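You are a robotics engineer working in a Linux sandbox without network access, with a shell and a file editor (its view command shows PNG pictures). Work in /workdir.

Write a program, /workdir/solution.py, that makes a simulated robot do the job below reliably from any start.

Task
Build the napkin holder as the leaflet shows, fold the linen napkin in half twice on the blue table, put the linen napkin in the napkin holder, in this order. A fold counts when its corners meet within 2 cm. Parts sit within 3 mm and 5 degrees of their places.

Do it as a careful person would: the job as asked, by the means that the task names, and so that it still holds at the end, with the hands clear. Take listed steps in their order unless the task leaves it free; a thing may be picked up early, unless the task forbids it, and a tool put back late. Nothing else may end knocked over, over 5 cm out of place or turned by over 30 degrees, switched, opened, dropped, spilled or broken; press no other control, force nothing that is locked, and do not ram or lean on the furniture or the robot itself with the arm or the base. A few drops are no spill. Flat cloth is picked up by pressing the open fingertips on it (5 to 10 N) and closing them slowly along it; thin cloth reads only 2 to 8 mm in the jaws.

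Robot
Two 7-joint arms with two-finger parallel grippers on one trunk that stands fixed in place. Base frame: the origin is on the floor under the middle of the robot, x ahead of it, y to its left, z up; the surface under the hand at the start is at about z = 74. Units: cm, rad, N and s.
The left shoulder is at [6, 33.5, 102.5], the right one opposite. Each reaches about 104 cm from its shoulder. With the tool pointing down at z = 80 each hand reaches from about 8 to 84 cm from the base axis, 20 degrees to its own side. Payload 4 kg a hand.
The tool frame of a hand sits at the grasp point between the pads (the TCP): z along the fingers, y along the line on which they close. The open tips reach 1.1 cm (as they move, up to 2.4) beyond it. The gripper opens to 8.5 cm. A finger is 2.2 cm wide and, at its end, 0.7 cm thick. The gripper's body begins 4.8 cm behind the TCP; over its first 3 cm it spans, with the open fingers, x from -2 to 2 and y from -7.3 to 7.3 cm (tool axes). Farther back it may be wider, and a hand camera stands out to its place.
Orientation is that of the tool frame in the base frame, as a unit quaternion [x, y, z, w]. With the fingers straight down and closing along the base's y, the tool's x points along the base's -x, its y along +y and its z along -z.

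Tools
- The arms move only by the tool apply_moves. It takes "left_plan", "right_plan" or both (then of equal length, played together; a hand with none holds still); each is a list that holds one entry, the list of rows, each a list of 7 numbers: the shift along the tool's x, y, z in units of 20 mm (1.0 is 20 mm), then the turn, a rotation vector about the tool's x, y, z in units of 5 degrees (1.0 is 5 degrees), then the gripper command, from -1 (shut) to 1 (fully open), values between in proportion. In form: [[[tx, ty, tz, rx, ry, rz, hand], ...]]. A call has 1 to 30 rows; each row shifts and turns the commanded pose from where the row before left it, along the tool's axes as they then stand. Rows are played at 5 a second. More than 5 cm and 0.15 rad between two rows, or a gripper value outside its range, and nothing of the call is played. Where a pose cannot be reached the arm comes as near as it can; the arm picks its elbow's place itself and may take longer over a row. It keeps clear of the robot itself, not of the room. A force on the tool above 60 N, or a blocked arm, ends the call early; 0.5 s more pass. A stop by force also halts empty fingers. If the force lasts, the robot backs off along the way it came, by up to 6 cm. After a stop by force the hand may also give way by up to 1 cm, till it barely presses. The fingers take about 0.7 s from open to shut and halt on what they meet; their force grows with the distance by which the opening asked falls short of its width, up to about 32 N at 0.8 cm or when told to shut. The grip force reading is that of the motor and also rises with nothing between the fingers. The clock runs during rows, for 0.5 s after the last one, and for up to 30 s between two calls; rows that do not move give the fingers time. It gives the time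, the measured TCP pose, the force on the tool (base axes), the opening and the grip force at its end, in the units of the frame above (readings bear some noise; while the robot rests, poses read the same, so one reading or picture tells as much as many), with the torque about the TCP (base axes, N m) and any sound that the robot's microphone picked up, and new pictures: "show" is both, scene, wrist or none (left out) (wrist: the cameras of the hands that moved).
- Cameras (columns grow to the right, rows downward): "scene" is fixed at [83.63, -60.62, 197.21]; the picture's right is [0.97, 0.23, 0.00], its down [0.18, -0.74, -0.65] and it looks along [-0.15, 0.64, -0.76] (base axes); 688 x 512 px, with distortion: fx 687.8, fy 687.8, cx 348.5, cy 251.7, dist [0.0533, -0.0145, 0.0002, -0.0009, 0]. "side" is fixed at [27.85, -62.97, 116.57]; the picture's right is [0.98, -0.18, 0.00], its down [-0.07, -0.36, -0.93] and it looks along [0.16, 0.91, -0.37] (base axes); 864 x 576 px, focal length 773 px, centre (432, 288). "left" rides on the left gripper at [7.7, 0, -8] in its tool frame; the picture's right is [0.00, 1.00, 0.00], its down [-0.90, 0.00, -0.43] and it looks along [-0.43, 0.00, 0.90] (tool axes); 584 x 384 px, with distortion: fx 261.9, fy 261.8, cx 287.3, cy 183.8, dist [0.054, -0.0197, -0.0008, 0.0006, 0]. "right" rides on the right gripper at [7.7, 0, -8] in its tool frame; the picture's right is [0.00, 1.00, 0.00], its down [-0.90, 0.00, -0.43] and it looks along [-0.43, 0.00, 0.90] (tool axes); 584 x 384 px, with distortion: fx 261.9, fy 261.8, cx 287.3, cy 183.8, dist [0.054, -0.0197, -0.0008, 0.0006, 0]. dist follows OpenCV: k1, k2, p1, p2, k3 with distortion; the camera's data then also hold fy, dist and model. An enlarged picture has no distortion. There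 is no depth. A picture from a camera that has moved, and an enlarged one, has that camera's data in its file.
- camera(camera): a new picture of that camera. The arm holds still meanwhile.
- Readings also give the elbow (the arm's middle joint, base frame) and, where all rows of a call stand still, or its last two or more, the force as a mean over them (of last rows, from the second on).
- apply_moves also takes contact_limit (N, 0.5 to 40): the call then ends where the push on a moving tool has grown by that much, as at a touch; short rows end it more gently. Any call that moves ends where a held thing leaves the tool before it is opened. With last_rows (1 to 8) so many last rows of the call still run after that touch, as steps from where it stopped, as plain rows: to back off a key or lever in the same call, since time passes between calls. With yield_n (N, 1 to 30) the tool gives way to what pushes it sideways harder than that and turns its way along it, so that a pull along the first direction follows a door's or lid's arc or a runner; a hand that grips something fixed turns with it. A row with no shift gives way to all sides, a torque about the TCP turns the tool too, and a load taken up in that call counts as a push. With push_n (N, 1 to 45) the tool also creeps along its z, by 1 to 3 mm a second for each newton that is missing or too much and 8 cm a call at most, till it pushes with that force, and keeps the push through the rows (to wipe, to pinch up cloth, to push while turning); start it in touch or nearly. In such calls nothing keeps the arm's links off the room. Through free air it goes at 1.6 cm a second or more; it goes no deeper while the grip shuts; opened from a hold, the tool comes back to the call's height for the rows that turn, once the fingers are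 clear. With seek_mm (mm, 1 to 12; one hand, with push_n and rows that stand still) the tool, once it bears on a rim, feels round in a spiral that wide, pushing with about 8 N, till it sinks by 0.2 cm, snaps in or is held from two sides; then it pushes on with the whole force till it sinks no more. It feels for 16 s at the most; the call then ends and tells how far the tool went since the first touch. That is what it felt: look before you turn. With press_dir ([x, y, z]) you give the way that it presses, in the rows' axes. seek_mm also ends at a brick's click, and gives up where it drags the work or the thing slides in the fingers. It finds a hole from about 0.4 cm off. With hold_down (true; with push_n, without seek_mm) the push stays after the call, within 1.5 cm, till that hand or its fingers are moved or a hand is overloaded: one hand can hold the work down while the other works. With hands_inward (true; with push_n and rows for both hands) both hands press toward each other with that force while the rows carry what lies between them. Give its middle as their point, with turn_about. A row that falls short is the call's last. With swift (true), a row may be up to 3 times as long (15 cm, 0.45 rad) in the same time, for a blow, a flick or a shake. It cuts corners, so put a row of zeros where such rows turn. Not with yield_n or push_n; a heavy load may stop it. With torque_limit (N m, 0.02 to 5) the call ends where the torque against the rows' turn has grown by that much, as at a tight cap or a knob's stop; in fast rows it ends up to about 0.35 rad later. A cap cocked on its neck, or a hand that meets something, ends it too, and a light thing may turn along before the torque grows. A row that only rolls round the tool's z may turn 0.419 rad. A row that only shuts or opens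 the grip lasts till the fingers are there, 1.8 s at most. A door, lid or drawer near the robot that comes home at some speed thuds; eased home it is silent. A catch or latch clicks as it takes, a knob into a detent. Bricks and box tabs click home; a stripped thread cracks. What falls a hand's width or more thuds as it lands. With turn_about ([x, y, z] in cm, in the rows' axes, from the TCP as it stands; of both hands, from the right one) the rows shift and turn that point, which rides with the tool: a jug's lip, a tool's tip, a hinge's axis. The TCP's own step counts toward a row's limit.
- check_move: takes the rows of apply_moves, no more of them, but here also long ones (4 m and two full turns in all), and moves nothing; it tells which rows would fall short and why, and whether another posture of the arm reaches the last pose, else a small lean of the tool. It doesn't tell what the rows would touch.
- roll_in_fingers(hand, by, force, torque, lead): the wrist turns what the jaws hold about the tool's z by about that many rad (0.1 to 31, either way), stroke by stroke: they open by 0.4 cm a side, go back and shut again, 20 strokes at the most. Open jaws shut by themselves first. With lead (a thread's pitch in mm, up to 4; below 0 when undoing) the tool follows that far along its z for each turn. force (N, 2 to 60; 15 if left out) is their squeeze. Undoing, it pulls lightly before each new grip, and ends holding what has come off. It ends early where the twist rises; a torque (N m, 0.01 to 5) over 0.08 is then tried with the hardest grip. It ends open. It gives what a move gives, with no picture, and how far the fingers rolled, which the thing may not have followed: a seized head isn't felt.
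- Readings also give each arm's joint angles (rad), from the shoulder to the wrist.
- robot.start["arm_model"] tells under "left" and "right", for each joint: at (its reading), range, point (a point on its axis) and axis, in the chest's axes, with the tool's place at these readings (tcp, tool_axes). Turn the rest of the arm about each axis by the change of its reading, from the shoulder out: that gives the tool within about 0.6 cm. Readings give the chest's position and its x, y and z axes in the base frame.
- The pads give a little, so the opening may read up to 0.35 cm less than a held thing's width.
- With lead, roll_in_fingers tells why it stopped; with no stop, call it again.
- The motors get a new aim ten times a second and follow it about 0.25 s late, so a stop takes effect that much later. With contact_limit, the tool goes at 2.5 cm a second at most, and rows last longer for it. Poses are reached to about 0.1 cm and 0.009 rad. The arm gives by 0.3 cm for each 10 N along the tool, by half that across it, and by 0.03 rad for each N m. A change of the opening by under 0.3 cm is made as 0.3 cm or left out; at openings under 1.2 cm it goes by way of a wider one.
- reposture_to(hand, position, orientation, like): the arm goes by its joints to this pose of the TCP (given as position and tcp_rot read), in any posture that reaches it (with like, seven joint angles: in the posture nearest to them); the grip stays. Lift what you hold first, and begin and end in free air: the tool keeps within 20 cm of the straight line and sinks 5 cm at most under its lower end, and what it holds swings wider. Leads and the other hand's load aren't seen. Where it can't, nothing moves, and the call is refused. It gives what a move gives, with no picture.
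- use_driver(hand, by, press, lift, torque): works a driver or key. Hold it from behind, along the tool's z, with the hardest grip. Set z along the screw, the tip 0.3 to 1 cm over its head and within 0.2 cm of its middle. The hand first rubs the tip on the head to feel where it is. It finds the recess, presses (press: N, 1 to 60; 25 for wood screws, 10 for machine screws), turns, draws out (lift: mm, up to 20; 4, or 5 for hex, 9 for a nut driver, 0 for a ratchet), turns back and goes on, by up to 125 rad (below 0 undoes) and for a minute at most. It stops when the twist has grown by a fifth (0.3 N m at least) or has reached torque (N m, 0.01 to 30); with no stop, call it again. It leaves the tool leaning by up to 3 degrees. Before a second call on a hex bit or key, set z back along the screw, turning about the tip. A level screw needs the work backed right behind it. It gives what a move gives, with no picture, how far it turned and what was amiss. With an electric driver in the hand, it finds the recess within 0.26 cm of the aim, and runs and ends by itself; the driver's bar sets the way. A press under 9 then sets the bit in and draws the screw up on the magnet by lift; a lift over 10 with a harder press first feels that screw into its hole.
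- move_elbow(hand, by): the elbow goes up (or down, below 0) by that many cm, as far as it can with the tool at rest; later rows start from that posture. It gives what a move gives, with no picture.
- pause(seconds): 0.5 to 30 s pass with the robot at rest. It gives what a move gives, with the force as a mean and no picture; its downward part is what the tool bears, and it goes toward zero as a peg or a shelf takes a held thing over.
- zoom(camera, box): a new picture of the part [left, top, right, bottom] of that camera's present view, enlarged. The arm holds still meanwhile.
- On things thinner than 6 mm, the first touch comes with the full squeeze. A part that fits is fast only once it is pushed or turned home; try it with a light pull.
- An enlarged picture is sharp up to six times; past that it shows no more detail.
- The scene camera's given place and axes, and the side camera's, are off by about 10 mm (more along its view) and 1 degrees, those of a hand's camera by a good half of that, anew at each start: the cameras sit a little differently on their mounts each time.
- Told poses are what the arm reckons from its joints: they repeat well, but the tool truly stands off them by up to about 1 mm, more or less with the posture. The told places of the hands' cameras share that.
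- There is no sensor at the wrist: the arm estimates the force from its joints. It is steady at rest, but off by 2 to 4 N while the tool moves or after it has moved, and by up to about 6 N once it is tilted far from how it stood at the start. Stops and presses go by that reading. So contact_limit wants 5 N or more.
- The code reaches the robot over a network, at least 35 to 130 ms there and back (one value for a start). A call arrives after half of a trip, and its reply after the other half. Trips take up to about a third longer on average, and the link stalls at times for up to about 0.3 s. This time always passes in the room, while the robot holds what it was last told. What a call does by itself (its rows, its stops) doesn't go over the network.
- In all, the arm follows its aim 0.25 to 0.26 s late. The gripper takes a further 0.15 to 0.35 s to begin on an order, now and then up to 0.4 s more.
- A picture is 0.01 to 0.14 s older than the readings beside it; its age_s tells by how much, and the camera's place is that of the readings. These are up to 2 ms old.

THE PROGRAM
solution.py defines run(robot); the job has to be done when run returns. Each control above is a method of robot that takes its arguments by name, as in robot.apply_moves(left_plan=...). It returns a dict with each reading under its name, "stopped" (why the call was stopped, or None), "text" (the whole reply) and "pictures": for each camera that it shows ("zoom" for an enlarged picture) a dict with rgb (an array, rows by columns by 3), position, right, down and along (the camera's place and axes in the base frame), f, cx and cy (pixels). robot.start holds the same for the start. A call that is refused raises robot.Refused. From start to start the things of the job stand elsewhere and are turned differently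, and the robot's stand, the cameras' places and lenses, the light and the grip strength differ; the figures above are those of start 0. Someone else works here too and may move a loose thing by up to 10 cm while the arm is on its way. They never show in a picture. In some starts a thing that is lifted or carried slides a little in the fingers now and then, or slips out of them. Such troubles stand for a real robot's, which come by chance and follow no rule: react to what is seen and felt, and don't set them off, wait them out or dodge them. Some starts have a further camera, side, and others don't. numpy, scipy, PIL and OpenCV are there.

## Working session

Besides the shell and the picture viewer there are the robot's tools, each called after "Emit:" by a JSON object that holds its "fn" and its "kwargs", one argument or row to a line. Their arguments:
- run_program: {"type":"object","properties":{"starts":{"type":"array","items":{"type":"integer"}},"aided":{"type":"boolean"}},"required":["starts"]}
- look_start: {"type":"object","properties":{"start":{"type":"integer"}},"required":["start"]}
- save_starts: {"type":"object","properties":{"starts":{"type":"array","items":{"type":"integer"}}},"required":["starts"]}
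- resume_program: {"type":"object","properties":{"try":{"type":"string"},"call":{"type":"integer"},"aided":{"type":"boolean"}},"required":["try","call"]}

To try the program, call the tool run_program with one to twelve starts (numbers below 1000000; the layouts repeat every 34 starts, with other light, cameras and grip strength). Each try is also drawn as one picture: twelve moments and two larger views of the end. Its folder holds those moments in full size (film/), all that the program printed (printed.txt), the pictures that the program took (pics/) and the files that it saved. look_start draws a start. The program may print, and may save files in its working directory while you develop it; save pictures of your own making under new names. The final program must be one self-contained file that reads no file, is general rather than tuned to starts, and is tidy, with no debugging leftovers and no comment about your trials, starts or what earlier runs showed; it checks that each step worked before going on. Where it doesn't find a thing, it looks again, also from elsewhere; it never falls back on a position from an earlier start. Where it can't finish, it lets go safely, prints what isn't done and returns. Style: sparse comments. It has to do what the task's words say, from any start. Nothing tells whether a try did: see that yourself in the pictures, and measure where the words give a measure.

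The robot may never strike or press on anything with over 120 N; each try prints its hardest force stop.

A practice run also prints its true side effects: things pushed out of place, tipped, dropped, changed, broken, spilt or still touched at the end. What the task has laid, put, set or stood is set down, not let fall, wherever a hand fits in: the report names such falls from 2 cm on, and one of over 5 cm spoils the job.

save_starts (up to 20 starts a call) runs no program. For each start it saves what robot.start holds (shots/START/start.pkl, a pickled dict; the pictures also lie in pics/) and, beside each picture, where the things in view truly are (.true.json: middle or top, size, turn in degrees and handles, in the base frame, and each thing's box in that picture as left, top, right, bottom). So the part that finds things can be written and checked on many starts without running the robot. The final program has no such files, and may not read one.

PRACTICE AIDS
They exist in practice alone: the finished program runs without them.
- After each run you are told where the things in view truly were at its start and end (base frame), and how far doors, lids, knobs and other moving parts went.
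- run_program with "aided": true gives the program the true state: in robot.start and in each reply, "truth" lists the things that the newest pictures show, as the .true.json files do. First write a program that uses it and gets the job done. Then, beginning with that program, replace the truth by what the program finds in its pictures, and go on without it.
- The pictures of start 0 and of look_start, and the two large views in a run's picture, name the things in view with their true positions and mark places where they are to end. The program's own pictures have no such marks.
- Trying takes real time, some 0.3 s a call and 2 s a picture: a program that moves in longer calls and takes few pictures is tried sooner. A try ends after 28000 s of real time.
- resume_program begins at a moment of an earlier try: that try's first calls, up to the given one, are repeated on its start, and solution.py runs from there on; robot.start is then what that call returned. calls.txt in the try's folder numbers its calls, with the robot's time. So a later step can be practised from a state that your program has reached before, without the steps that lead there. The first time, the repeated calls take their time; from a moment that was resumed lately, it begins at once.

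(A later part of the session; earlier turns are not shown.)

```bash
cd /workdir; cat src/fold.py
```

```text
class Folder:
    """Spreads the napkin, folds it twice and lays it in the holder, with both hands."""

    def __init__(self, builder):
        self.builder, self.rig, self.room = builder, builder.rig, builder.room
        self.left, self.right = self.hands = self.rig.left, self.rig.right
        self.near, self.span, self.beside, self.misses, self.holds = self.room.near, SIDE - 2.6, 2.25, 0, {}
        self.grid = Grid((self.near - 2, -22), (self.near + 56, 104), 0.15)
        self.outside = max(self.near - 7, 21)
        self.where = np.array([self.near + 19, 76.0])
        self.lay_out()

    def lay_out(self):
        """Shares out the table around the holder, as it now stands."""
        builder, room, grid = self.builder, self.room, self.grid
        self.base, self.solids = builder.base, [builder.base] + builder.seated() + builder.loose
        self.table = (room.grid.value(room.top, grid.xy) > 0.5) & ~grid.fill(self.base.footprint(), 0.5)
        self.lane = self.find_lane()
        self.track = max(self.lane + 1, min(self.lane + 6, math.sqrt(88.6 ** 2 - (self.near + 27.3) ** 2) - 33.5))
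        self.parked = at(self.base.centre[:2] - (5, 5), 100), down(-2.2)

    def clearance(self, pose, width=0.0, leaflet=True):
        points = hand_points(*pose, width, dense=True)
        return min([self.room.leaflet_gap(points).min()] * leaflet + [s.gap(points).min() for s in self.solids])

    def find_lane(self):
        """The least y of the napkin's right hem that the leaning right hand allows."""
        for y in np.arange(self.base.footprint()[:, 1].max() + 3, 44, 0.5):
            poses = [self.drawn(y + 1)[self.right], self.hold((self.near + 3, y + 2), 0, 1.6, 0.3)[self.right],
                     pinch_pose(self.right, np.array([self.near + 20, y + 1, TABLE]), -QUARTER, 3.8, 0.3), self.edge_pose(self.right, y, -4, 1)]
            if min(self.clearance(pose, 3.8, False) for pose in poses) > 0.9:
                break
        return float(y)

    def hold(self, start, angle, height, back=0.0, splay=(0.0, 0.3)):
        """Both hands on a line from the right fingertips at start; back swings the tips against the way of laying."""
        u = heading(angle)
        return {self.left: tip_pose(self.left, at(start + u * self.span, TABLE + height), angle - math.pi, perp(u) * back - u * splay[0]),
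                self.right: tip_pose(self.right, at(start, TABLE + height), angle - math.pi, perp(u) * back + u * splay[1])}

    def drawn(self, y):
        """Both hands far out and low over the table, at the end of a draw."""
        start = np.array([self.near + 33.3, y])
        return {**self.hold(start, QUARTER, 2.2, -0.2), self.right: tip_pose(self.right, at(start, TABLE + 2.2), self.right.bearing(start) - math.pi + 0.15)}

    def across(self, y, path, back=0.0):
        """Stations for both hands, side by side, from pairs of the distance from the near edge and the height."""
        return [self.hold(np.array([max(self.near + d, self.outside), y]), QUARTER, height, back) for d, height in path]

    def carry(self, stations, step=3.0):
        arms = list(stations[0])
        stopped = self.rig.move({arm: [s[arm] for s in stations] for arm in arms}, step)
        if stopped or min(arm.opening for arm in arms) < 0.05 or max(dist(arm.p, stations[-1][arm][0]) for arm in arms) > 3:
            raise Mishap("the napkin was not carried as planned")

    def take_up_line(self, slack=0.0):
        """Notes the distance between the pinches; gives the line that they lie on."""
        start, end = tip_of(self.right)[:2], tip_of(self.left)[:2]
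        self.span = dist(start, end) - slack
        return start, angle_of(end - start)

    def see(self, height=42, spread=8.0, park=True):
        """The outline of the napkin, looked for around where it should be."""
        left, right, grid = self.left, self.right, self.grid
        lowest, seen = np.ones(grid.xy.shape[:2], np.float32), np.zeros(grid.xy.shape[:2], bool)
        spots = [self.where + Y * s for s in sorted({-spread, spread}, key=lambda s: abs(self.where[1] + s - left.p[1]))]
        spares = [np.array([self.near + 20, y]) for y in (self.lane + 10, self.lane + 35, 88)]
        left.width = 8.5
        for k in range(7):
            goals = {left: [raised(left, 86), overhead(left, spots.pop(0), height)]}
            if park and k == 0:
                goals[right] = [raised(right, 88), self.parked]
            self.rig.move(goals)
            view = left.look()
            layer, ok = grid.seen(view, yellow(view), TABLE + 0.15)
            lowest, seen = np.where(ok, np.minimum(lowest, layer), lowest), seen | ok
            if spots:
                continue
            mask = largest(grid.grown(grid.grown((lowest > 0) & seen & self.table, -0.6), 0.6))
            mask = grid.grown(mask, 0.6) & (lowest > 0) & seen & self.table
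            beyond = grid.grown(mask, 0.6) & self.table & ~seen
            if mask.sum() * grid.cell ** 2 < 60:
                if not spares:
                    break
                spots = [spares.pop(0)]
            elif beyond.sum() > 20 and k < 5 and park:
                spots = [np.median(grid.xy[beyond], 0)]
            else:
                outline = Outline(grid, mask, seen & self.table)
                self.where = outline.centre
                dbg('seen', self, outline)
                return outline
        raise Trouble("the napkin was not found on the table")

    def gather(self, poses, width, drift):
        """Presses the open fingertips on the cloth and closes them slowly; the hands drift meanwhile."""
        rig, n = self.rig, math.ceil(width / 0.9)
        rig.move({a: [(p + UP * 0.6, R), (p + UP * 0.3, R)] for a, (p, R) in poses.items()}, step=0.7)
        rig.play({a: [(a.p, a.R, width)] * 5 for a in poses}, push_n=8)
        shares = np.clip(np.arange(n + 4) / n, 0, 1)
        widths = width * (1 - shares)
        # The tips reach farther as they close, so the hand backs off in step.
        backs = [0.8 * (tip_reach(w) - tip_reach(width)) for w in widths]
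        rig.play({a: [(a.p + drift * t - a.R[:, 2] * b, a.R, w) for t, b, w in zip(shares, backs, widths[1:])] for a in poses}, push_n=8)

    def pinch(self, poses, width, drift=np.zeros(3)):
        rig = self.rig
        for arm in poses:
            arm.width = width
        rig.move({a: [raised(a, 86), within(a, at(p, 86.5), R), (p + UP * 2.5, R)] for a, (p, R) in poses.items()})
        if max(dist(a.p, p + UP * 2.5) for a, (p, R) in poses.items()) > 0.8:
            raise Mishap("the hands did not reach the napkin")
        self.gather(poses, width, drift)
        dbg('pinched', self, poses)
        if min(a.opening for a in poses) < 0.05:
            raise Mishap("a pinch came up empty")

    def test_grip(self, arms):
        self.carry([{a: within(a, a.p + UP * 3, a.R) for a in arms}], 1.5)

    def let_go(self, arms, width=4.0):
        self.rig.play({a: [(a.p, a.R, w) for w in (width / 2, width, width, width)] for a in arms})
        self.rig.move({a: [(a.p - a.R[:, 2] * 6, None), within(a, a.p - a.R[:, 2] * 8 + UP * 8 - at(X, 0) * 6, a.R)] for a in arms}, step=3)

    def move_aside(self):
        """Lifts the crumpled napkin off whatever it covers, and lays it down farther to the left."""
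        left = self.left
        outline = self.see(park=False)
        spot = at(outline.centre + Y * 2, TABLE)
        goal = np.array([self.near + 17, spot[1] + (7 if spot[1] < 86 else -18), TABLE])
        try:
            self.pinch({left: pinch_pose(left, spot, -QUARTER, 5)}, 5)
            self.carry([{left: tip_pose(left, tip, -QUARTER)} for tip in (spot + (0, 2, 14), goal + (0, 2, 14), goal + UP * 3)], 2)
        except Mishap as mishap:
            print("Moving the napkin aside:", mishap)
        self.let_go([left], 6)

    def lowest_corner(self, plumb):
        """The lowest point of the hanging napkin, from two places of the right hand's camera."""
        right, lines = self.right, []
        way = heading(right.bearing(plumb))
        right.width = 8.5
        for side in (5, -5):
            right.go(at(plumb - way * 15 + perp(way) * side, 96), down(angle_of(way) - math.pi, way * 1.15))
            self.rig.call("pause", seconds=1.0)
            view = right.look()
            cloth = np.argwhere(cv2.morphologyEx(((yellow(view) > 0) & (view.free > 0)).astype(np.uint8), cv2.MORPH_OPEN, np.ones((3, 3))))
            ground = view.ground(cloth[:, ::-1], TABLE)
            over_table = self.grid.value(self.grid.grown(self.table, -2.0) & (self.grid.xy[..., 0] < self.room.foot[0] - 3), ground) > 0.5
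            mask = np.zeros(view.free.shape, bool)
            mask[tuple(cloth[over_table].T)] = True
            if mask.sum() < 300:
                return None
            rays = view.rays(np.argwhere(largest(mask))[:, ::-1])
            rays /= np.linalg.norm(rays, axis=1, keepdims=True)
            lines.append((view.pos, unit(rays[np.argsort(rays[:, 2] / (rays[:, :2] @ way))[:8]].mean(0))))
        across = [np.eye(3) - np.outer(d, d) for _, d in lines]
        tip = np.linalg.solve(sum(across), sum(m @ p for m, (p, _) in zip(across, lines)))
        dbg('lowest', self, tip, np.linalg.norm(across[0] @ (tip - lines[0][0])))
        return tip if np.linalg.norm(across[0] @ (tip - lines[0][0])) < 1.2 and dist(tip[:2], plumb) < 13 else None

    def inset(self):
        """How far inside a hem to pinch: both fingertips on the cloth, and deeper after a miss."""
        return 2.2 + 0.6 * (self.misses % 3)

    def hang(self, outline, plumb):
        """Lifts the napkin by a hem near a corner."""
        left = self.left
        options = []
        for score, k in outline.corners() or [(0, int(np.argmax(outline.seen)))]:
            for sense in (1, -1):
                run = outline.straight(k, sense)[0]
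                j = (k + sense * int(np.clip(run - 1.5, 6.5, 8.5) / Outline.STEP)) % len(outline.points)
                spot = at(outline.points[j] + outline.inward(j) * self.inset(), TABLE)
                for yaw in angle_of(outline.inward(j)) + np.array([QUARTER, -QUARTER]):
                    pose = pinch_pose(left, spot, yaw, 3.4)
                    if outline.seen[j] and self.clearance(pose, 3.4) > 0.8 and left.stretch(*pose) < 0:
                        options.append((score + 0.3 * min(run, 11) + 0.5 * min(left.wrist_room(*pose), 2), yaw, pose))
        if not options:
            raise Trouble("the napkin lies out of reach")
        _, yaw, pose = sorted(options, key=lambda o: -o[0])[2 * self.misses % len(options)]
        self.pinch({left: pose}, 3.4)
        self.test_grip([left])
        self.carry([{left: tip_pose(left, at(tip_of(left), 88), yaw)}, {left: tip_pose(left, at((tip_of(left)[:2] + plumb) / 2, 112), -QUARTER)},
                    {left: tip_pose(left, at(plumb, 122), -QUARTER)}], 3.5)

    def catch_corner(self, plumb):
        """Takes the lowest corner of the hanging napkin with the right hand."""
        left, right = self.left, self.right
        for z in (133, 125, 117, 130, 121, 109):
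            self.carry([{left: tip_pose(left, at(plumb, z), -QUARTER)}])
            tip = self.lowest_corner(plumb)
            if tip is None:
                continue
            if tip[2] < 86:
                self.carry([{left: tip_pose(left, tip_of(left) + UP * (86 - tip[2]), -QUARTER)}], 1.5)
                tip = at(tip, 86)
            way = heading(right.bearing(tip))
            R = down(angle_of(way) - math.pi, way * 1.35)
            p = tip + UP * 2.0 - R[:, 2] * 0.4
            right.via([(p - R[:, 2] * 7, R), (p, R)], step=2)
            right.grip(0, rows=4)
            right.grip(0)
            dbg('got', self)
            if right.opening > 0.05:
                self.span = 0.97 * dist(tip_of(left), tip + UP * 2.0)
                return
            right.go(p - R[:, 2] * 8, width=8.5)
        raise Mishap("the napkin's lowest corner was not caught")

    def tauten(self, reach=SIDE - 2.5):
        """Moves the left hand outward until the hem between the hands pulls."""
        if self.span < reach - 1.5:
            pulled = self.left.go(self.left.p + at(Y, 0) * (reach - self.span), step=0.4, contact_limit=7)
            self.take_up_line(1.2 if pulled else 0)
            dbg('taut', self, bool(pulled), round(self.span, 1), self.left.force)

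    def draw(self, y):
        """Draws the hanging napkin over the table's near edge, so that it lies out behind the hands."""
        self.carry(self.across(y, ((5, 39), (-7, 38), (-7, 19), (5, 11))), 3.4)
        self.carry(self.across(y, ((23, 9),)) + [self.drawn(y)], 2.4)
        self.where = np.array([self.near + 19, y + SIDE / 2 - 1])

    def corner_pinch(self, arm, corner, along, inward):
        return pinch_pose(arm, at(corner + along * 1.3 + inward * self.inset(), TABLE), angle_of(inward) - QUARTER, 3.4)

    def shake_out(self, outline):
        """Gets two neighbouring corners of a crumpled napkin into the hands, and draws it out."""
        left, right = self.left, self.right
        plumb = np.array([self.near + 12, 53.0])
        self.hang(outline, plumb)
        self.catch_corner(plumb)
        self.draw(self.track + 2)
        self.let_go([left], 3.5)
        self.where = np.array([self.near + 12, self.track + 24])
        outline, held = self.see(40, 0, park=False), tip_of(right)[:2]
        # The first corner along the outline has no cloth lying on its hem.
        first, poses = np.argmin(np.linalg.norm(outline.points - held, axis=1)), []
        for k in sorted((k for _, k in outline.corners()), key=lambda k: (first - k) % len(outline.points)):
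            corner, along = outline.points[k], outline.straight(k, 1)[1]
            p, R = self.corner_pinch(left, corner, along, perp(along))
            if 23 < dist(corner, held) < 38 and corner[0] < held[0] - 9 and corner[1] > held[1] + 6:
                poses += [(p, R)] * bool(min(apart((p + UP * z, R), (right.p, right.R)) for z in (0, 10)) > 3)
        ends = self.near_ends(outline)
        if not poses or ends and dist(*outline.points[ends]) > 30 and outline.points[ends, 0].max() < held[0] - 9:
            return self.let_go([right])
        self.pinch({left: poses[0]}, 3.4)
        self.test_grip([left])
        start, angle = self.take_up_line()
        self.carry([{arm: within(arm, at(arm.p, 88), arm.R) for arm in self.hands},
                    self.hold(np.array([self.near + 19, self.track]), (angle + QUARTER) / 2, 26)] + self.across(self.track, ((10, 36),)))
        self.tauten()
        self.draw(self.track)
        self.let_go(self.hands)

    def near_ends(self, outline):
        """The two near corners of the outline, if both hands can take them."""
        ends = outline.near_corners()
        right, left = outline.points[ends]
        if 15 < dist(right, left) < 44 and left[1] - right[1] > 12:
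            poses = self.end_pinches(outline, ends)
            dbg('ends', self, right, left, outline.seen[ends], [(round(self.clearance(pose, 3.4), 1), round(-pose[1][2, 2], 2)) for pose in poses.values()])
< truncated lines 265-357 >
... on this spot."""
        left = self.left
        p, R = pinch_pose(left, at(spot + X * min(shift, 0), TABLE), yaw - math.pi, 8.5)
        p[0] -= min(shift, 0)
        left.width = 8.5
        left.via([raised(left, 86), (at(p, 86), R), (p + UP * 3.5, R)])
        left.go(p + UP * 0.6, step=0.9)
        left.push(9, rows=5)
        shares = np.r_[0, 0, 0, np.linspace(0, 1, 4 + int(max(abs(shift) / 1.2, abs(twist) / 0.085))), 1]
        self.rig.play({left: [(left.p + at(X, 0) * shift * t, turn(UP, twist * t) @ left.R, 8.5) for t in shares]}, push_n=9)
        left.go(left.p + UP * 4)
        self.where = self.where + X * shift

    def take_end(self, outline, length, overhang, depth, thickness):
        """Takes the folded napkin's near end by its faces, in both hands; gives its near and its far left corner."""
        middle, n, extent, _ = outline.frame(X)
        end, oblong = middle - n * length / 2, length > 30
        for overhang in overhang + np.array([0, 0, 0.3, 0.3, -0.2, 0.5]):
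            spot = end + n * (overhang + 2)
            shift = self.near + 2 - spot[0]
            self.slide(spot + X * max(shift, 0), angle_of(n), shift, -angle_of(n))
            outline = self.see(36, 0)
            stations = [np.array([self.near + d, outline.centre[1]]) for d in (2.5, length - overhang - 3)]
            a, b = (outline.hem(station, Y, 1.5) - Y * 0.2 for station in stations)
            n = unit(b - a) if oblong else outline.frame(X)[1]
            far = outline.hem(b - perp(n) * 3.5, n, 2.5) + perp(n) * 3.5 - n * (extent - length) / 2
            corner = np.array([far[0] - n[0] * length, a[1] - n[1] * (2.5 + overhang)])
            width = a[1] - outline.hem(stations[0], -Y, 1.5)[1] - 0.1
            end = corner - perp(n) * width / 2
            over = self.near - corner[0] - np.array([0, n[1] * width])
            dbg('corner', self, corner, far, round(width, 2), over)
            if np.abs(over - overhang).max() < 0.45:
                # The cloth draws back a little as it is lifted.
                self.holds = {self.left: (over[0] - self.beside - 0.7, depth), self.right: (over[1] - self.beside - 0.3, width - depth)}
                if self.scoop(corner[1] - depth, corner[1] - width + depth, thickness):
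                    return corner, far
        raise Mishap("the napkin's end could not be taken")

    def edge_pose(self, arm, y, height, lean, out=0.0, width=8):
        """The lower fingertip beside the table's edge; it points at the edge a little, which keeps the knuckles off it."""
        side, yaw, lean, height = (1, -math.pi, lean, height) if arm is self.left else (-1, 0, min(lean, 0.95), max(height, -3.9))
        return jaw_pose(np.array([self.near - self.beside - out, y, TABLE + height]), turn(UP, 0.18 * side) @ down(yaw, -Y * side * lean), width)

    def scoop(self, left_y, right_y, thickness):
        """Brings a finger of each hand up under the overhang and shuts the hands; backs out again if a layer is missing."""
        way = [(4, 14, 0.9, 0.5), (4, 1.5, 1, 0), (4, -4.4, 1, 0), (0, -4.4, 1, 0), (0, -3.4, 1, 0), (0, -1.5, 1, 0.3), (0, 1.2, 1.2, -0.25)]

        def pose(arm, back, *station):
            return self.edge_pose(arm, left_y + back if arm is self.left else right_y - back, *station)

        def move(stations, *pace, **kw):
            return self.rig.move({a: [pose(a, *station) for station in stations] for a in self.hands}, *pace, **kw)

        def jaws(widths):
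            self.rig.play({a: [(*pose(a, *way[-1], now), then) for now, then in zip(widths, widths[1:])] for a in self.hands})
        self.left.width = self.right.width = 8
        move(way[:2])
        for k in range(2, len(way)):
            if move([way[k]], 0.9, 0.06, contact_limit=15):
                dbg('bumped', self, k, self.rig.last['stopped'][:40], tip_of(self.left), tip_of(self.right))
                self.beside = min(self.beside + 0.15, 2.7)
                break
        else:
            jaws(np.clip(8 - 0.85 * np.arange(14), 0, 8))
            dbg('took', self)
            if self.left.opening > thickness and self.right.opening > 0.1:
                return True
            jaws(np.clip(0.85 * np.arange(14), 0, 8))
        move(way[k - 1:0:-1], 1.0, 0.08)
        move(way[:1])
        return False

    def turned(self, corner, yaw, share, leans, offset):
        """Both hands with the held end's left corner at this point, that share of the way through turning it over."""
        left, right, n, roll = self.left, self.right, heading(yaw), math.pi * share
        tips = {a: corner + at(n * math.cos(roll), -math.sin(roll)) * deep - at(perp(n) * side, 0) for a, (deep, side) in self.holds.items()}
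        stop = left.plane(*tip_pose(left, tips[left], yaw, -perp(n) * leans[0], n)) - 0.35
        return {left: tip_pose(left, tips[left], min(yaw - math.pi + roll, stop), -perp(n) * leans[0], n),
                right: tip_pose(right, tips[right] + np.array(offset) * share, yaw - roll, perp(n) * leans[1], n)}

    def drop_flaps(self, arms):
        """Opens the hands, and takes the outer fingers away so that the held hems fall flat."""
        self.rig.play({a: [(a.p, a.R, 1.3)] * 2 for a in arms})
        self.rig.play({a: [(*jaw_pose(tip_of(a), a.R, w, -1), 3.2) for w in (0, 0.6, 1.3, 1.9, 1.9, 1.9)] for a in arms})

    def fold_twice(self, outline):
        left, right = self.hands
        corner, far = self.take_end(outline, SIDE, 3.4, 2.1, 0.175)
        n = unit(far - corner)
        far = far - n * 0.35 + perp(n) * 0.2
        path = ((0.14, 6.5, 0.25), (0.4, 12, 0.5), (0.62, 11.5, 0.7), (0.82, 7.5, 0.87), (0.95, 3.2, 0.97), (1, 1.1, 1))
        # The right hand stays a little high and leans as far as the holder allows, so that it does not drag the lower half.
        for lean in (0.6, 0.5, 0.4, 0.3, 0.2):
            stations = [self.turned(at(corner + (far - corner) * t, TABLE + h), angle_of(n), share, (1.2 - 0.25 * t, 0.95 + (lean - 0.95) * t), (0, 0.5, 1.7))
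                        for t, h, share in path]
            if min(self.clearance(station[right], 5.5, False) for station in stations[-3:]) > 1.5:
                break
        dbg('lean', self, lean)
        self.carry(stations, 2.0)
        dbg('took', self)
        # The left hand keeps the corners in place while the right one lets go.
        self.drop_flaps([right])
        right.via([within(right, right.p - right.R[:, 2] * 5, right.R), within(right, right.p + UP * 12 - at(n + perp(n), 0) * 5, right.R)], step=1.5)
        dbg('took', self)
        self.rig.play({left: [(*jaw_pose(tip_of(left), left.R, w), behind) for w, behind in ((0.6, 0.3), (1.2, 0.6), (1.8, 1.3), (2, 2), (2, 2), (2, 2))]})
        left.via([(left.p + at(perp(n) * 3.5, 0.1), None), within(left, left.p + at(perp(n) * 5, 9), left.R)], step=1.2)
        self.where = far - (n + perp(n)) * SIDE / 4

    def lay_in(self, outline):
        """Takes the folded napkin by its corners and trails it over the holder's side onto the base."""
        middle, n, _, _ = outline.frame(X)
        self.slide(middle, -0.8, self.near + 14 - middle[0], QUARTER - angle_of(n))
        outline = self.see(34, 0)
        if outline.notches().max() > 1.4:
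            raise Mishap("the napkin's corners do not meet")
        length = outline.frame(X)[2] - 0.6
        corner, _ = self.take_end(outline, length, 3.7, 2.5, 0.265)
        yaw = wrap(self.base.yaw, QUARTER)
        n = heading(yaw)
        side = self.base.centre[:2] + perp(n) * SIDE / 4
        self.carry([self.turned(at(corner + X * d, TABLE + h), 0, share, (1.1, 0.9), (0, 0.7, 0)) for d, h, share in ((3, 9, 0.25), (9, 26, 0.5))], 2.5)
        dbg('took', self)
        path = ((-17.5, 26, 0.5, 0.9), (-17.5, 19.5, 0.5, 0.9), (-11, 17.5, 0.55, 0.9), (-4, 12.5, 0.75, 0.8), (2.5, 8, 0.9, 0.55), (length / 2 - 0.4, 3.4, 1, 0.35))
        self.carry([self.turned(at(side + n * d, TABLE + h), yaw, share, (lean, lean), (0, 0.7, 0)) for d, h, share, lean in path], 2.5)
        dbg('took', self)
        self.drop_flaps(self.hands)
        self.rig.move({a: [within(a, a.p + UP * z, a.R) for z in (5, 12)] for a in self.hands}, 1.5)

    def put_down(self):
        """Lays whatever the hands hold on the table, and lets go."""
        rig, arms = self.rig, [a for a in self.hands if 0.05 < a.opening < 1.4]
        if any(tip_of(a)[2] > TABLE + 5 or tip_of(a)[0] < self.near for a in arms):
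            if len(arms) == 1:
                idle = self.right if arms == [self.left] else self.left
                idle.go(*within(idle, idle.p - idle.R[:, 2] * 3 + UP * 4, idle.R), width=4)
                idle.via([raised(idle, 90), ASIDE if idle is self.right else tip_pose(idle, (self.near + 14, 82, 100), -QUARTER)])
            self.span = min(dist(tip_of(self.left), tip_of(self.right)), 44)
            rig.move({a: [within(a, a.p + at(X, 1) * max(self.near + 8 - a.p[0], 0), a.R)] for a in arms}, 3)
            for d, height in ((12, 48 if len(arms) == 1 else 38), (15, 22), (22, 3)):
                start = at((self.near + d, self.track + (8 if arms == [self.right] else 22)), TABLE + height)
                poses = self.across(self.track, ((d, height),))[0] if len(arms) == 2 else {arms[0]: tip_pose(arms[0], start, -2.0)}
                rig.move({a: [poses[a]] for a in arms}, 3)
            self.where = np.array([self.near + 16, self.track + 16])
        elif arms:
            rig.move({a: [(a.p + UP * min(0, TABLE + 1.8 - tip_of(a)[2]), None)] for a in arms}, 1.5)
        arms = [a for a in self.hands if a in arms or tip_of(a)[2] < TABLE + 12]
        if arms:
            self.let_go(arms)

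    def look_in_holder(self):
        """Finds the holder again; gives the outline of the napkin if some of it lies there."""
        left, right, grid = self.left, self.right, self.grid
        if left.p[1] < self.base.centre[1] + 36:
            left.via([raised(left, 90), tip_pose(left, (self.near + 14, self.base.centre[1] + 45, 100), -QUARTER)])
        view, _ = self.builder.look_at_holder(right)
        self.lay_out()
        layer, seen = grid.seen(view, lemon(view), BASE_TOP + 0.4)
        cloth = grid.grown(grid.grown((layer > 0) & seen, -0.45), 0.45) & grid.fill(self.base.footprint(), 3)
        if np.sum(cloth & grid.fill(self.base.footprint(), -2.5)) * grid.cell ** 2 < 25:
            return None
        return Outline(grid, largest(cloth), seen)

    def fetch(self, outline):
        """Takes the napkin off the holder and back to the table."""
        left, skew = self.left, wrap(self.base.yaw, QUARTER)
        spots = self.base.points([(x, y, 1.2) for x in np.arange(-8, 8.1) for y in np.arange(-8, 8.1)])
        depths = np.minimum(self.grid.value(self.grid.depth(self.grid.fill(outline.points)), spots), 4.5)
        poses = [(depth, pinch_pose(left, spot, skew - QUARTER, 5)) for depth, spot in zip(depths, spots) if depth > 1]
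        options = [(depth + min(gap, 3), pose) for depth, pose in poses
                   if (gap := min(part.gap(hand_points(*pose, 5, dense=True)).min() for part in self.solids[1:])) > 0.5]
        if options:
            self.right.go(*ASIDE)
            self.pinch({left: sorted(options, key=lambda o: -o[0])[3 * self.misses % len(options)][1]}, 5)
            self.carry([{left: tip_pose(left, at(tip_of(left), 106), -QUARTER)}], 2)
            self.put_down()

    def fold_and_stow(self, middles):
        dbg('flat', self)
        self.fold_once(*middles)
        outline = self.see(40, 0)
        _, _, length, width = outline.frame(X)
        if not SIDE - 0.6 < length < SIDE + 1.2 or not SIDE / 2 - 0.3 < width < SIDE / 2 + 1.2 or outline.notches()[:2].max() > 1.45:
            raise Mishap("the first fold is not even")
        self.fold_twice(outline)
        outline = self.see(34, 0)
        _, _, length, width = outline.frame(X)
        if not SIDE / 2 - 0.5 < length < SIDE / 2 + 1.1 or width > SIDE / 2 + 1.6 or outline.notches().max() > 1.7:
            raise Mishap("the second fold is not even")
        self.look_in_holder()
        self.right.go(*self.parked)
        self.lay_in(outline)
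        outline = self.look_in_holder()
        dbg('stowed', self, outline)
        if not outline or outline.area < 0.2 * SIDE ** 2 or max(outline.frame(X)[2:]) > SIDE / 2 + 2.3:
            raise Mishap("the napkin does not lie folded in the holder")
        if np.abs((outline.points - self.base.centre[:2]) @ self.base.axes[:2, :2]).max() > SOCKET + 0.6:
            raise Mishap("the napkin lies over the holder's side")

    def work(self):
        areas, upset, creased = [], False, False
        while self.rig.last["t"] < PATIENCE:
            try:
                stray = upset and self.look_in_holder()
                if stray:
                    self.fetch(stray)
                outline = self.see()
                # A corner that was creased before the last draw now lies hidden in the far hem.
                doubtful, creased = creased and 0 < len(areas) < 4, outline.area > 0.75 * SIDE ** 2 and self.smooth(outline)
                if creased:
                    outline = self.see()
                area = outline.area / SIDE ** 2
                ends = self.near_ends(outline) if area > 0.42 else None
                middles = ends and area > 0.87 and not doubtful and self.middles(outline, ends)
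                if middles:
                    areas = []
                    return self.fold_and_stow(middles)
                draws = 1 if area < 0.65 else 2 if area < 0.87 else 5
                stuck = len(areas) >= draws and area < areas[-draws] + 0.03
                dbg('round', self, int(bool(ends and not stuck)))
                if ends and not stuck:
                    self.draw_again(outline, ends)
                    areas.append(area)
                else:
                    self.shake_out(outline)
                    areas = []
                self.misses, upset = 0, False
            except Mishap as mishap:
                print("Starting over:", mishap)
                dbg('mishap', self, mishap)
                self.misses, upset = self.misses + 1, True
                self.put_down()
        raise Trouble("the napkin did not come to lie evenly folded in the holder")


def run(robot):
    rig = Rig(robot)
    builder, folder = Builder(rig), None
    try:
        builder.build()
        builder.make_room()
        folder = Folder(builder)
        folder.work()
        print("The holder is built, and the napkin lies in it, folded twice.")
    except Trouble as trouble:
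        print(f"Stopped, because {trouble}. Not done:", *["building the holder,"] * (len(builder.filled) < 7), "folding the napkin and putting it in.")
        if builder.holding():
            builder.set_down(builder.origin)
        elif folder:
            folder.put_down()
    rig.move({arm: [raised(arm, 100)] for arm in (rig.left, rig.right)})
```

```bash
cd /workdir; cat src/cloth.py; cat src/base.py; cat src/vision.py
```

```text
SIDE, DOG_EAR, PATIENCE = 35.5, 0.9, 2600
X, Y = np.eye(2)


def tip_of(arm):
    return arm.p + arm.R[:, 2] * tip_reach(arm.opening)


def tip_pose(arm, tip, yaw, lean=(0.0, 0.0), way=None):
    """The pose with the shut fingertips at tip, leaning as given and then this way as far as the reach requires."""
    tip = np.asarray(tip, float)
    way = heading(arm.bearing(tip)) if way is None else way
    for a in sorted(np.arange(-25, 65) * 0.02, key=abs):
        R = down(yaw, np.asarray(lean) + way * a)
        p = tip - R[:, 2] * tip_reach(0)
        if -43 < arm.stretch(p, R) < -1 and arm.bend(p, R) < 1.9:
            break
    return p, R


def within(arm, p, R):
    """The pose, drawn back towards the shoulder as far as the reach requires."""
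    return p - at(heading(arm.plane(p, R)), 0) * 1.1 * max(arm.stretch(p, R) + 0.7, 0), R


def raised(arm, z):
    return within(arm, at(arm.p, max(arm.p[2], z)), arm.R)


def apart(one, other):
    """Roughly the gap between two hands in these poses."""
    balls = np.array([(0, 0, 0, 2.5), (0, 4, -6, 3.3), (0, -4, -6, 3.3), (7.7, 0, -9, 4), (0, 0, -14, 5.5), (0, 0, -22, 6), (0, 0, -31, 6.5), (0, 0, -40, 6.5)])
    a, b = (p + balls[:, :3] @ R.T for p, R in (one, other))
    return (np.linalg.norm(a[:, None] - b, axis=2) - balls[:, 3] - balls[:, 3:]).min()


def pinch_pose(arm, spot, yaw, width, least=0.0):
    """Open fingertips on the spot; the hand leans about the line on which they close, so that both touch."""
    outward = heading(yaw) @ heading(arm.bearing(spot))
    way = heading(yaw) * np.sign(outward) if abs(outward) > 0.4 or least else heading(arm.bearing(spot))
    R = tip_pose(arm, spot, yaw, way * least, way)[1]
    low_edge = at(R[:2, 0] * np.clip(-R[2, 0] * 8, -1, 1), -1.1 * abs(R[2, 0]) - (width / 2 + 0.5) * abs(R[2, 1]))
    return spot - low_edge - R[:, 2] * tip_reach(width), R


def jaw_pose(point, R, width, finger=1):
    """The pose with the pad of the lower (1) or the upper (-1) fingertip at this point."""
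    return point + R[:, 1] * np.sign(R[2, 1]) * finger * width / 2 - R[:, 2] * tip_reach(width), R


def overhead(arm, centre, height, yaw=-QUARTER):
    """The pose from which the hand's camera has this point of the table in the middle of its free field."""
    for a in np.arange(0, 0.8, 0.02):
        R = down(yaw, heading(arm.bearing(centre)) * a)
        ray = R @ [-0.25, 0, 0.99]
        p = at(centre, TABLE) + ray * height / ray[2] - R @ [7.7, 0, -8]
        if arm.stretch(p, R) < -1:
            break
    return p, R


def yellow(view):
    """From -1 to 1: the napkin against the blue top."""
    warm = (view.warm - np.interp(view.light, (480, 700), (0.14, 0.03))) / 0.05
    return np.clip(np.minimum(warm, (view.tint - 10) / 5), -1, 1).astype(np.float32)


def lemon(view):
    """From -1 to 1: the napkin against wood, which is redder."""
    hue = view.colour ** 2 @ [-1, 3, -2] / (view.light + 12)
    return np.clip((hue - np.interp(view.light, (600, 720), (0.28, 0.14))) / 0.05, -1, 1).astype(np.float32)


class Outline:
    """The napkin's outline on a level plane, anticlockwise in steps of STEP."""
    STEP = 0.2

    def __init__(self, grid, mask, known):
        contours, _ = cv2.findContours(mask.astype(np.uint8), cv2.RETR_EXTERNAL, cv2.CHAIN_APPROX_NONE)
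        line = max(contours, key=cv2.contourArea)[:, 0, ::-1] * grid.cell + grid.lo
        line = ndimage.gaussian_filter1d(line, 1.0, axis=0, mode="wrap")
        area = cv2.contourArea(line.astype(np.float32), True)
        line = np.vstack([line, line[:1]])[::1 if area > 0 else -1]
        run = np.r_[0, np.cumsum(np.linalg.norm(np.diff(line, axis=0), axis=1))]
        self.points = np.stack([np.interp(np.arange(0, run[-1], self.STEP), run, c) for c in line.T], 1)
        self.area, self.centre = abs(area), grid.xy[mask].mean(0)
        self.seen = grid.value(grid.grown(~known, 0.45), self.points, 1) < 0.5

    def along(self, k, by):
        return self.points[(k + np.round(np.asarray(by) / self.STEP).astype(int)) % len(self.points)]

    def inward(self, k):
        return perp(unit(self.along(k, 1.2) - self.along(k, -1.2)))

    def straight(self, k, sense, slack=0.35):
        """How far the outline runs straight from point k, and in which direction."""
        for length in np.arange(2.0, 40, 0.4):
            line = self.along(k, sense * np.arange(0.8, length + 0.5, self.STEP))
            way = unit(line[-1] - line[0])
            if np.abs((line - line[0]) @ perp(way)).max() > slack or not self.seen[(k + sense * int(length / self.STEP)) % len(self.seen)]:
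                break
        return length, unit(self.along(k, sense * min(length, 8)) - self.along(k, sense * 0.8))

    def corners(self):
        """Convex corners as (score, index); a square one that stands out between straight hems scores most."""
        ahead, behind = (np.roll(self.points, -s * 12, 0) - self.points for s in (1, -1))
        bend = wrap(np.arctan2(*ahead.T[::-1]) - np.arctan2(*-behind.T[::-1]))
        found = []
        for k in np.flatnonzero((bend == ndimage.maximum_filter1d(bend, 21, mode="wrap")) & (bend > 0.7) & self.seen):
            (a, one), (b, other) = self.straight(k, 1), self.straight(k, -1)
            found.append((min(a, b, 7) + 0.3 * min(max(a, b), 12) - 6 * abs(one @ other) + 0.4 * dist(self.points[k], self.centre), k))
        return sorted(found, reverse=True)

    def dog_ear(self, k):
        """Where the hems beside point k would meet, the way inward from there, and how much is missing."""
        hems = [self.along(k, sense * np.arange(5.5, 13, self.STEP)) for sense in (1, -1)]
        one, other = (unit(hem[-12:].mean(0) - hem[:12].mean(0)) for hem in hems)
        bowed = max(np.ptp(hem @ perp(way)) for hem, way in zip(hems, (one, other)))
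        if abs(one @ other) > 0.2 or bowed > 0.7:
            return self.points[k], self.inward(k), 0.0
        corner = hems[0].mean(0) + one * np.linalg.solve(np.c_[one, -other], hems[1].mean(0) - hems[0].mean(0))[0]
        return corner, unit(one + other), np.linalg.norm(self.points - corner, axis=1).min()

    def near_corners(self):
        return [int(np.argmax(self.points @ (-1, side))) for side in (-0.8, 0.8)]

    def hem(self, through, way, half=2.0):
        """Where the outline crosses the line through a point, going this way."""
        d = self.points - through
        along = (d @ way)[(np.abs(d @ perp(way)) < half) & (d @ way > 0)]
        if not len(along):
            raise Mishap("the napkin does not lie where it should")
        return through + way * np.median(along[along > along.max() - 2.5])

    def notches(self):
        """How far the outline stays from the corners of the enclosing rectangle, the left ones first."""
        corners = cv2.boxPoints(cv2.minAreaRect(self.points.astype(np.float32)))
        return np.array([np.linalg.norm(self.points - c, axis=1).min() for c in corners[np.argsort(-corners[:, 1])]])

    def frame(self, way):
        """The middle, the axis nearest to this way and the two extents of the enclosing rectangle."""
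        centre, _, degrees = cv2.minAreaRect(self.points.astype(np.float32))
        axis = spun(way, wrap(math.radians(degrees) - angle_of(way), QUARTER))
        return np.array(centre), axis, np.ptp(self.points @ axis), np.ptp(self.points @ perp(axis))
import itertools
import math
import re

import cv2
import numpy as np
from scipy import ndimage, optimize
from scipy.spatial.transform import Rotation as Rot

UP = np.array([0.0, 0.0, 1.0])
QUARTER, WRIST = math.pi / 2, 31.0


class Trouble(Exception):
    """The job cannot be finished."""


class Mishap(Trouble):
    """A step did not work; the work goes on from a fresh look."""


def unit(v):
    v = np.asarray(v, float)
    return v / (np.linalg.norm(v) + 1e-12)


def capped(v, length):
    return unit(v) * min(np.linalg.norm(v), length)


def dist(a, b):
    return float(np.linalg.norm(np.asarray(a, float) - np.asarray(b, float)))


def wrap(a, period=2 * math.pi):
    return (a + period / 2) % period - period / 2


def heading(a):
    return np.array([math.cos(a), math.sin(a)])


def angle_of(v):
    return math.atan2(v[1], v[0])


def perp(v):
    return np.array([-v[1], v[0]])


def spun(v, a):
    return np.asarray(v) * math.cos(a) + perp(v) * math.sin(a)


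def at(xy, z):
    return np.array([xy[0], xy[1], z], float)


def turn(axis, a):
    return Rot.from_rotvec(unit(axis) * a).as_matrix()


def rotvec(R):
    return Rot.from_matrix(R).as_rotvec()


def down(yaw, tilt=(0.0, 0.0)):
    """Fingers down with the camera looking along yaw; tilt (rad, level vector) swings the tips that way."""
    return Rot.from_rotvec([tilt[1], -tilt[0], 0]).as_matrix() @ turn(UP, yaw) @ np.diag([-1.0, 1.0, -1.0])


def split(R):
    """The yaw and tilt of tool axes."""
    tilt = unit(R[:2, 2]) * math.acos(np.clip(-R[2, 2], -1, 1))
    return angle_of(-(down(0, tilt) @ np.diag([-1.0, 1.0, -1.0])).T @ R[:, 0]), tilt


def tip_reach(width):
    """How far the fingertips stand beyond the TCP at this opening."""
    return math.sqrt(5.715 ** 2 - (width / 2 - 0.49) ** 2) - 3.25


class Leg:
    def __init__(self, p, shift, yaw, change, tilt, bend, level):
        self.p, self.shift, self.yaw, self.change, self.tilt, self.bend, self.level = p, shift, yaw, change, tilt, bend, level
        self.length, self.angle = np.linalg.norm(shift), abs(change) + np.linalg.norm(bend)

    def pose(self, t):
        lean = self.tilt + self.bend * t
        if self.level:
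            lean = (1 - t) * spun(self.tilt, self.change * t) + t * spun(self.tilt + self.bend, self.change * (t - 1))
        return self.p + self.shift * t, down(self.yaw + self.change * t, lean)


class Arm:
    def __init__(self, rig, name):
        self.rig, self.name = rig, name
        self.width = 8.5
        self.shoulder = np.array([6.0, 33.5 if name == "left" else -33.5, 102.5])
        self.roll_sign = -1 if name == "left" else 1
        self.fix, self.cast = np.zeros(6), None

    def read(self, key):
        return self.rig.last[f"{self.name}_{key}"]

    p = property(lambda self: np.array(self.read("position"), float))
    R = property(lambda self: Rot.from_quat(self.read("tcp_rot")).as_matrix())
    q = property(lambda self: np.array(self.read("joint angles"), float))
    force = property(lambda self: np.array(self.read("ft_force"), float))
    opening = property(lambda self: float(self.read("gripper_width")))

    def rows(self, poses):
        p, R, out = self.p, self.R, []
        for pn, Rn, w in poses:
            shift, spin = capped(R.T @ (pn - p), 4.9), capped(rotvec(R.T @ Rn), 0.148)
            out.append([*map(float, shift / 2), *map(float, spin / math.radians(5)), float(np.clip(w / 4.25 - 1, -1, 1))])
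            p, R = p + R @ shift, R @ Rot.from_rotvec(spin).as_matrix()
        return out

    def bearing(self, p):
        return angle_of(np.asarray(p)[:2] - self.shoulder[:2])

    def plane(self, p, R):
        """The direction from the shoulder to the wrist."""
        return self.bearing(p - WRIST * R[:, 2])

    def wrist_room(self, p, R):
        """How far the wrist's roll stays from its stop, which lies where the camera faces the shoulder."""
        return abs(wrap(split(R)[0] - self.plane(p, R)))

    def stretch(self, p, R):
        """How far the wrist would stand beyond its reach."""
        return dist(p - WRIST * R[:, 2], self.shoulder) - 71

    def bend(self, p, R):
        """How far the wrist would be bent, with the elbow up."""
        d = p - WRIST * R[:, 2] - self.shoulder
        length = np.linalg.norm(d)
        rise = math.asin(d[2] / length) - math.acos(np.clip((length ** 2 - 782) / (62.9 * length), -1, 1))
        return math.acos(at(unit(d[:2]) * math.cos(rise), math.sin(rise)) @ R[:, 2])

    def look(self):
        picture = self.rig.call("camera", camera=self.name)["pictures"][self.name]
        if self.cast is None:
            self.cast = View(picture, self.fix, self.opening).colour_cast()
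        return View(picture, self.fix, self.opening, self.cast)

    def unwound(self, p, R):
        return self.plane(p, R) + (split(R)[0] - self.plane(p, R)) % (2 * math.pi) - 2 * math.pi

    def legs(self, goals, level=False):
        """Straight legs through the goals, rolling the way the wrist can; level keeps a held thing level."""
        p, R, out = self.p, self.R, []
        yaw, tilt = split(R)
        mid = self.plane(p, R) - math.pi + self.q[6] * self.roll_sign
        yaw = mid + wrap(yaw - mid)
        for pn, Rn in goals:
            pn, Rn = (p if pn is None else np.asarray(pn, float)), (R if Rn is None else Rn)
            change, bend = self.unwound(pn, Rn) - yaw, split(Rn)[1] - tilt
            if abs(wrap(change)) < 0.05 and dist(p, pn) < 12:
                change = wrap(change)
            out.append(Leg(p, pn - p, yaw, change, tilt, bend, level))
            p, R, yaw, tilt = pn, Rn, yaw + change, tilt + bend
        return out

    def go(self, p=None, R=None, width=None, step=4.5, spin=0.14, **kw):
        if width is not None:
            self.width = width
        return self.via([(p, R)], step, spin, **kw)

    def via(self, goals, step=4.5, spin=0.14, level=False, **kw):
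        return self.rig.move({self: goals}, step, spin, level, **kw)

    def push(self, force, rows=4, **kw):
        return self.rig.play({self: [(self.p, self.R, self.width)] * rows}, push_n=force, press_dir=[*map(float, -self.R[2])], **kw)

    def grip(self, width, rows=1, **kw):
        widths = np.linspace(self.width, width, rows + 1)[1:]
        return self.rig.play({self: [(self.p, self.R, w) for w in widths]}, **kw)


class Rig:
    def __init__(self, robot):
        self.robot = robot
        self.last = dict(robot.start)
        self.left, self.right = Arm(self, "left"), Arm(self, "right")

    def call(self, name, **kw):
        try:
            reply = getattr(self.robot, name)(**kw)
        except self.robot.Refused as refusal:
            raise Mishap(f"a call was refused: {refusal}") from refusal
        self.last.update(reply)
        return reply

    def move(self, goals, step=4.5, spin=0.14, level=False, **kw):
        """Moves one or both hands through their goals, in step with each other."""
        paths = {arm: [] for arm in goals}
        for k, legs in enumerate(zip(*(arm.legs(g, level) for arm, g in goals.items()))):
            if k == 0 or any(leg.length > 0.2 or leg.angle > 0.002 for leg in legs):
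                n = max(1, math.ceil(max(max(leg.length / step, leg.angle / spin) for leg in legs)))
                for arm, leg in zip(goals, legs):
                    paths[arm] += [(*leg.pose(t), arm.width) for t in np.arange(1, n + 1) / n]
        return self.play(paths, **kw)

    def play(self, paths, **kw):
        """Plays pose lists for one or both arms, going on after a row that fell short; gives the reason for a stop, if any."""
        n, done, shortfalls = max(map(len, paths.values())), 0, 0
        paths = {a: ps + [ps[-1]] * (n - len(ps)) for a, ps in paths.items()}
        while done < n:
            size = math.ceil((n - done) / math.ceil((n - done) / 30))
            reply = self.call("apply_moves", **{f"{a.name}_plan": [a.rows(ps[done:done + size])] for a, ps in paths.items()}, **kw)
            short = re.search(r"\(row (\d+):.*short by", reply["text"])
            done, shortfalls = done + (int(short[1]) if short else size), shortfalls + bool(short)
            for a, ps in paths.items():
                a.width = ps[done - 1][2]
            if reply["stopped"] or shortfalls > 5:
                return reply["stopped"] or "out of reach"
        return None


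TABLE = 74.0
BASE, SLAT, POST = np.array([27.8, 27.8, 1.8]), np.array([21.2, 1.2, 3.6]), np.array([2.0, 2.0, 4.8])
BASE_TOP, SOCKET, CHAMFER, LEAFLET, RIM = TABLE + 1.8, 12.2, 0.1, 42.5, 0.65


class View:
    """One picture with its camera; fix is the camera's mounting error (shift, turn) in its own axes."""

    def __init__(self, pic, fix, opening, cast=0.0):
        self.rgb = np.asarray(pic["rgb"])
        self.told = np.array(pic["position"], float), Rot.from_matrix(np.array([pic[k] for k in ("right", "down", "along")], float).T).as_matrix()
        self.K = np.array([[pic["f"], 0, pic["cx"] - 0.5], [0, pic.get("fy", pic["f"]), pic["cy"] - 0.5], [0, 0, 1]])
        self.lens = np.array(pic.get("dist", np.zeros(5)), float)
        self.mount(fix)
        img = cv2.GaussianBlur(self.rgb.astype(np.float32), (0, 0), 0.7)
        r, g, b = cv2.split(img)
        self.light = r + g + b
        self.shade = np.sqrt(self.light)
        self.tint = r - b
        self.warm = (r - b) / (r + b + 12) - np.interp(self.light, (420, 660), (cast, 0)).astype(np.float32)
        self.colour = np.sqrt(img)
        # Sun bleaches the blue top to white, so bright pixels must be truly warm to count as a thing.
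        self.thing = np.clip((self.warm - np.interp(self.light, (420, 660), (-0.08, 0.015))) / np.interp(self.light, (420, 700), (0.06, 0.02)), -1, 1).astype(np.float32)
        self.free = np.ones(r.shape, np.float32)
        self.hide_hand(opening)

    def colour_cast(self):
        """How much warmer than in plain light the blue top looks."""
        warm, seen = Grid((36, 0), (62, 70), 0.5).seen(self, self.warm, TABLE)
        return float(np.clip(np.percentile(warm[seen], 22) + 0.27, 0, 0.15)) if seen.any() else 0.0

    def mount(self, fix):
        self.pos = self.told[0] + self.told[1] @ fix[:3]
        self.axes = self.told[1] @ Rot.from_rotvec(fix[3:]).as_matrix()

    def pixels(self, X):
        z = np.maximum(X[..., 2], 1e-3)
        x, y = np.clip(X[..., 0] / z, -1.5, 1.5), np.clip(X[..., 1] / z, -1.5, 1.5)
        k1, k2, p1, p2, k3 = self.lens
        s = x * x + y * y
        radial = 1 + s * (k1 + s * (k2 + s * k3))
        u = x * radial + 2 * p1 * x * y + p2 * (s + 2 * x * x)
        v = y * radial + p1 * (s + 2 * y * y) + 2 * p2 * x * y
        return np.stack([u * self.K[0, 0] + self.K[0, 2], v * self.K[1, 1] + self.K[1, 2]], -1)

    def project(self, P):
        return self.pixels((np.asarray(P, float) - self.pos) @ self.axes)

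    def rays(self, uv):
        n = cv2.undistortPoints(np.asarray(uv, float).reshape(-1, 1, 2), self.K, self.lens).reshape(-1, 2)
        return np.c_[n, np.ones(len(n))] @ self.axes.T

    def ground(self, uv, z):
        d = self.rays(uv)
        return self.pos + d * ((z - self.pos[2]) / np.minimum(d[:, 2], -1e-3))[:, None]

    def hide_hand(self, opening):
        """Masks the fingers and their links, which the hand's own camera always sees."""
        to_camera = np.array([[0, 1, 0], [-0.903, 0, -0.43], [-0.43, 0, 0.903]])
        y, tip = opening / 2, tip_reach(opening)
        for side in (1, -1):
            for box in ([(1.3, y - 0.25, tip + 0.3), (1.3, y + 1.0, tip + 0.3), (1.4, y - 0.3, tip - 4), (1.4, y + 1.5, tip - 4)],
                        [(1.7, y - 0.1, tip - 3.4), (1.7, y + 2.0, tip - 3.2), (2.2, y + 3.6, tip - 4.6), (2.2, 8.0, -7.0), (2.2, 0.3, -7.5)]):
                pts = np.array([(s * a, side * b, c) for a, b, c in box for s in (1, -1)])
                uv = self.project(self.told[0] + (pts - [7.7, 0, -8]) @ to_camera.T @ self.told[1].T)
                cv2.fillConvexPoly(self.free, cv2.convexHull(uv.astype(np.int32)), 0)
        self.free = cv2.erode(self.free, np.ones((13, 13), np.uint8))

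    def covers(self, box, uv, margin=3):
        hull = cv2.convexHull(self.project(box.corners()).astype(np.float32))
        return np.array([cv2.pointPolygonTest(hull, (float(u), float(v)), True) > -margin for u, v in uv])

    def sample(self, image, uv, outside=0.0):
        uv = np.asarray(uv, np.float32)
        grid = uv if uv.ndim == 3 else uv.reshape(-1, 1, 2)
        out = cv2.remap(image, grid[..., 0], grid[..., 1], cv2.INTER_LINEAR, borderValue=outside)
        return out.reshape(uv.shape[:-1] + image.shape[2:])


class Grid:
    """A level map of the table: rows run along x, columns along y."""

    def __init__(self, lo, hi, cell):
        self.lo, self.cell = np.array(lo, float), cell
        self.xy = np.stack(np.meshgrid(np.arange(lo[0], hi[0], cell), np.arange(lo[1], hi[1], cell), indexing="ij"), -1)

    def seen(self, view, image, z):
        """The image laid on the plane z, and where the view covers it."""
        uv = view.project(np.dstack([self.xy, np.full(self.xy.shape[:2], z)]))
        return view.sample(image, uv), view.sample(view.free, uv) > 0.99

    def index(self, xy):
        return (np.asarray(xy, float)[..., :2] - self.lo) / self.cell

    def value(self, image, xy, outside=0.0):
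        ij = np.moveaxis(self.index(xy), -1, 0)
        return ndimage.map_coordinates(image.astype(np.float32), ij.reshape(2, -1), order=1, cval=outside).reshape(ij.shape[1:])

    def fill(self, polygon, grow=0.0):
        mask = np.zeros(self.xy.shape[:2], np.uint8)
        cv2.fillPoly(mask, [np.round(self.index(polygon)[:, ::-1] * 16).astype(np.int32)], 1, shift=4)
        return self.grown(mask > 0, grow) if grow else mask > 0

    def depth(self, mask):
        return cv2.distanceTransform(mask.astype(np.uint8), cv2.DIST_L2, 5) * self.cell

    def grown(self, mask, by):
        return self.depth(~mask) <= by if by > 0 else self.depth(mask) > -by
```

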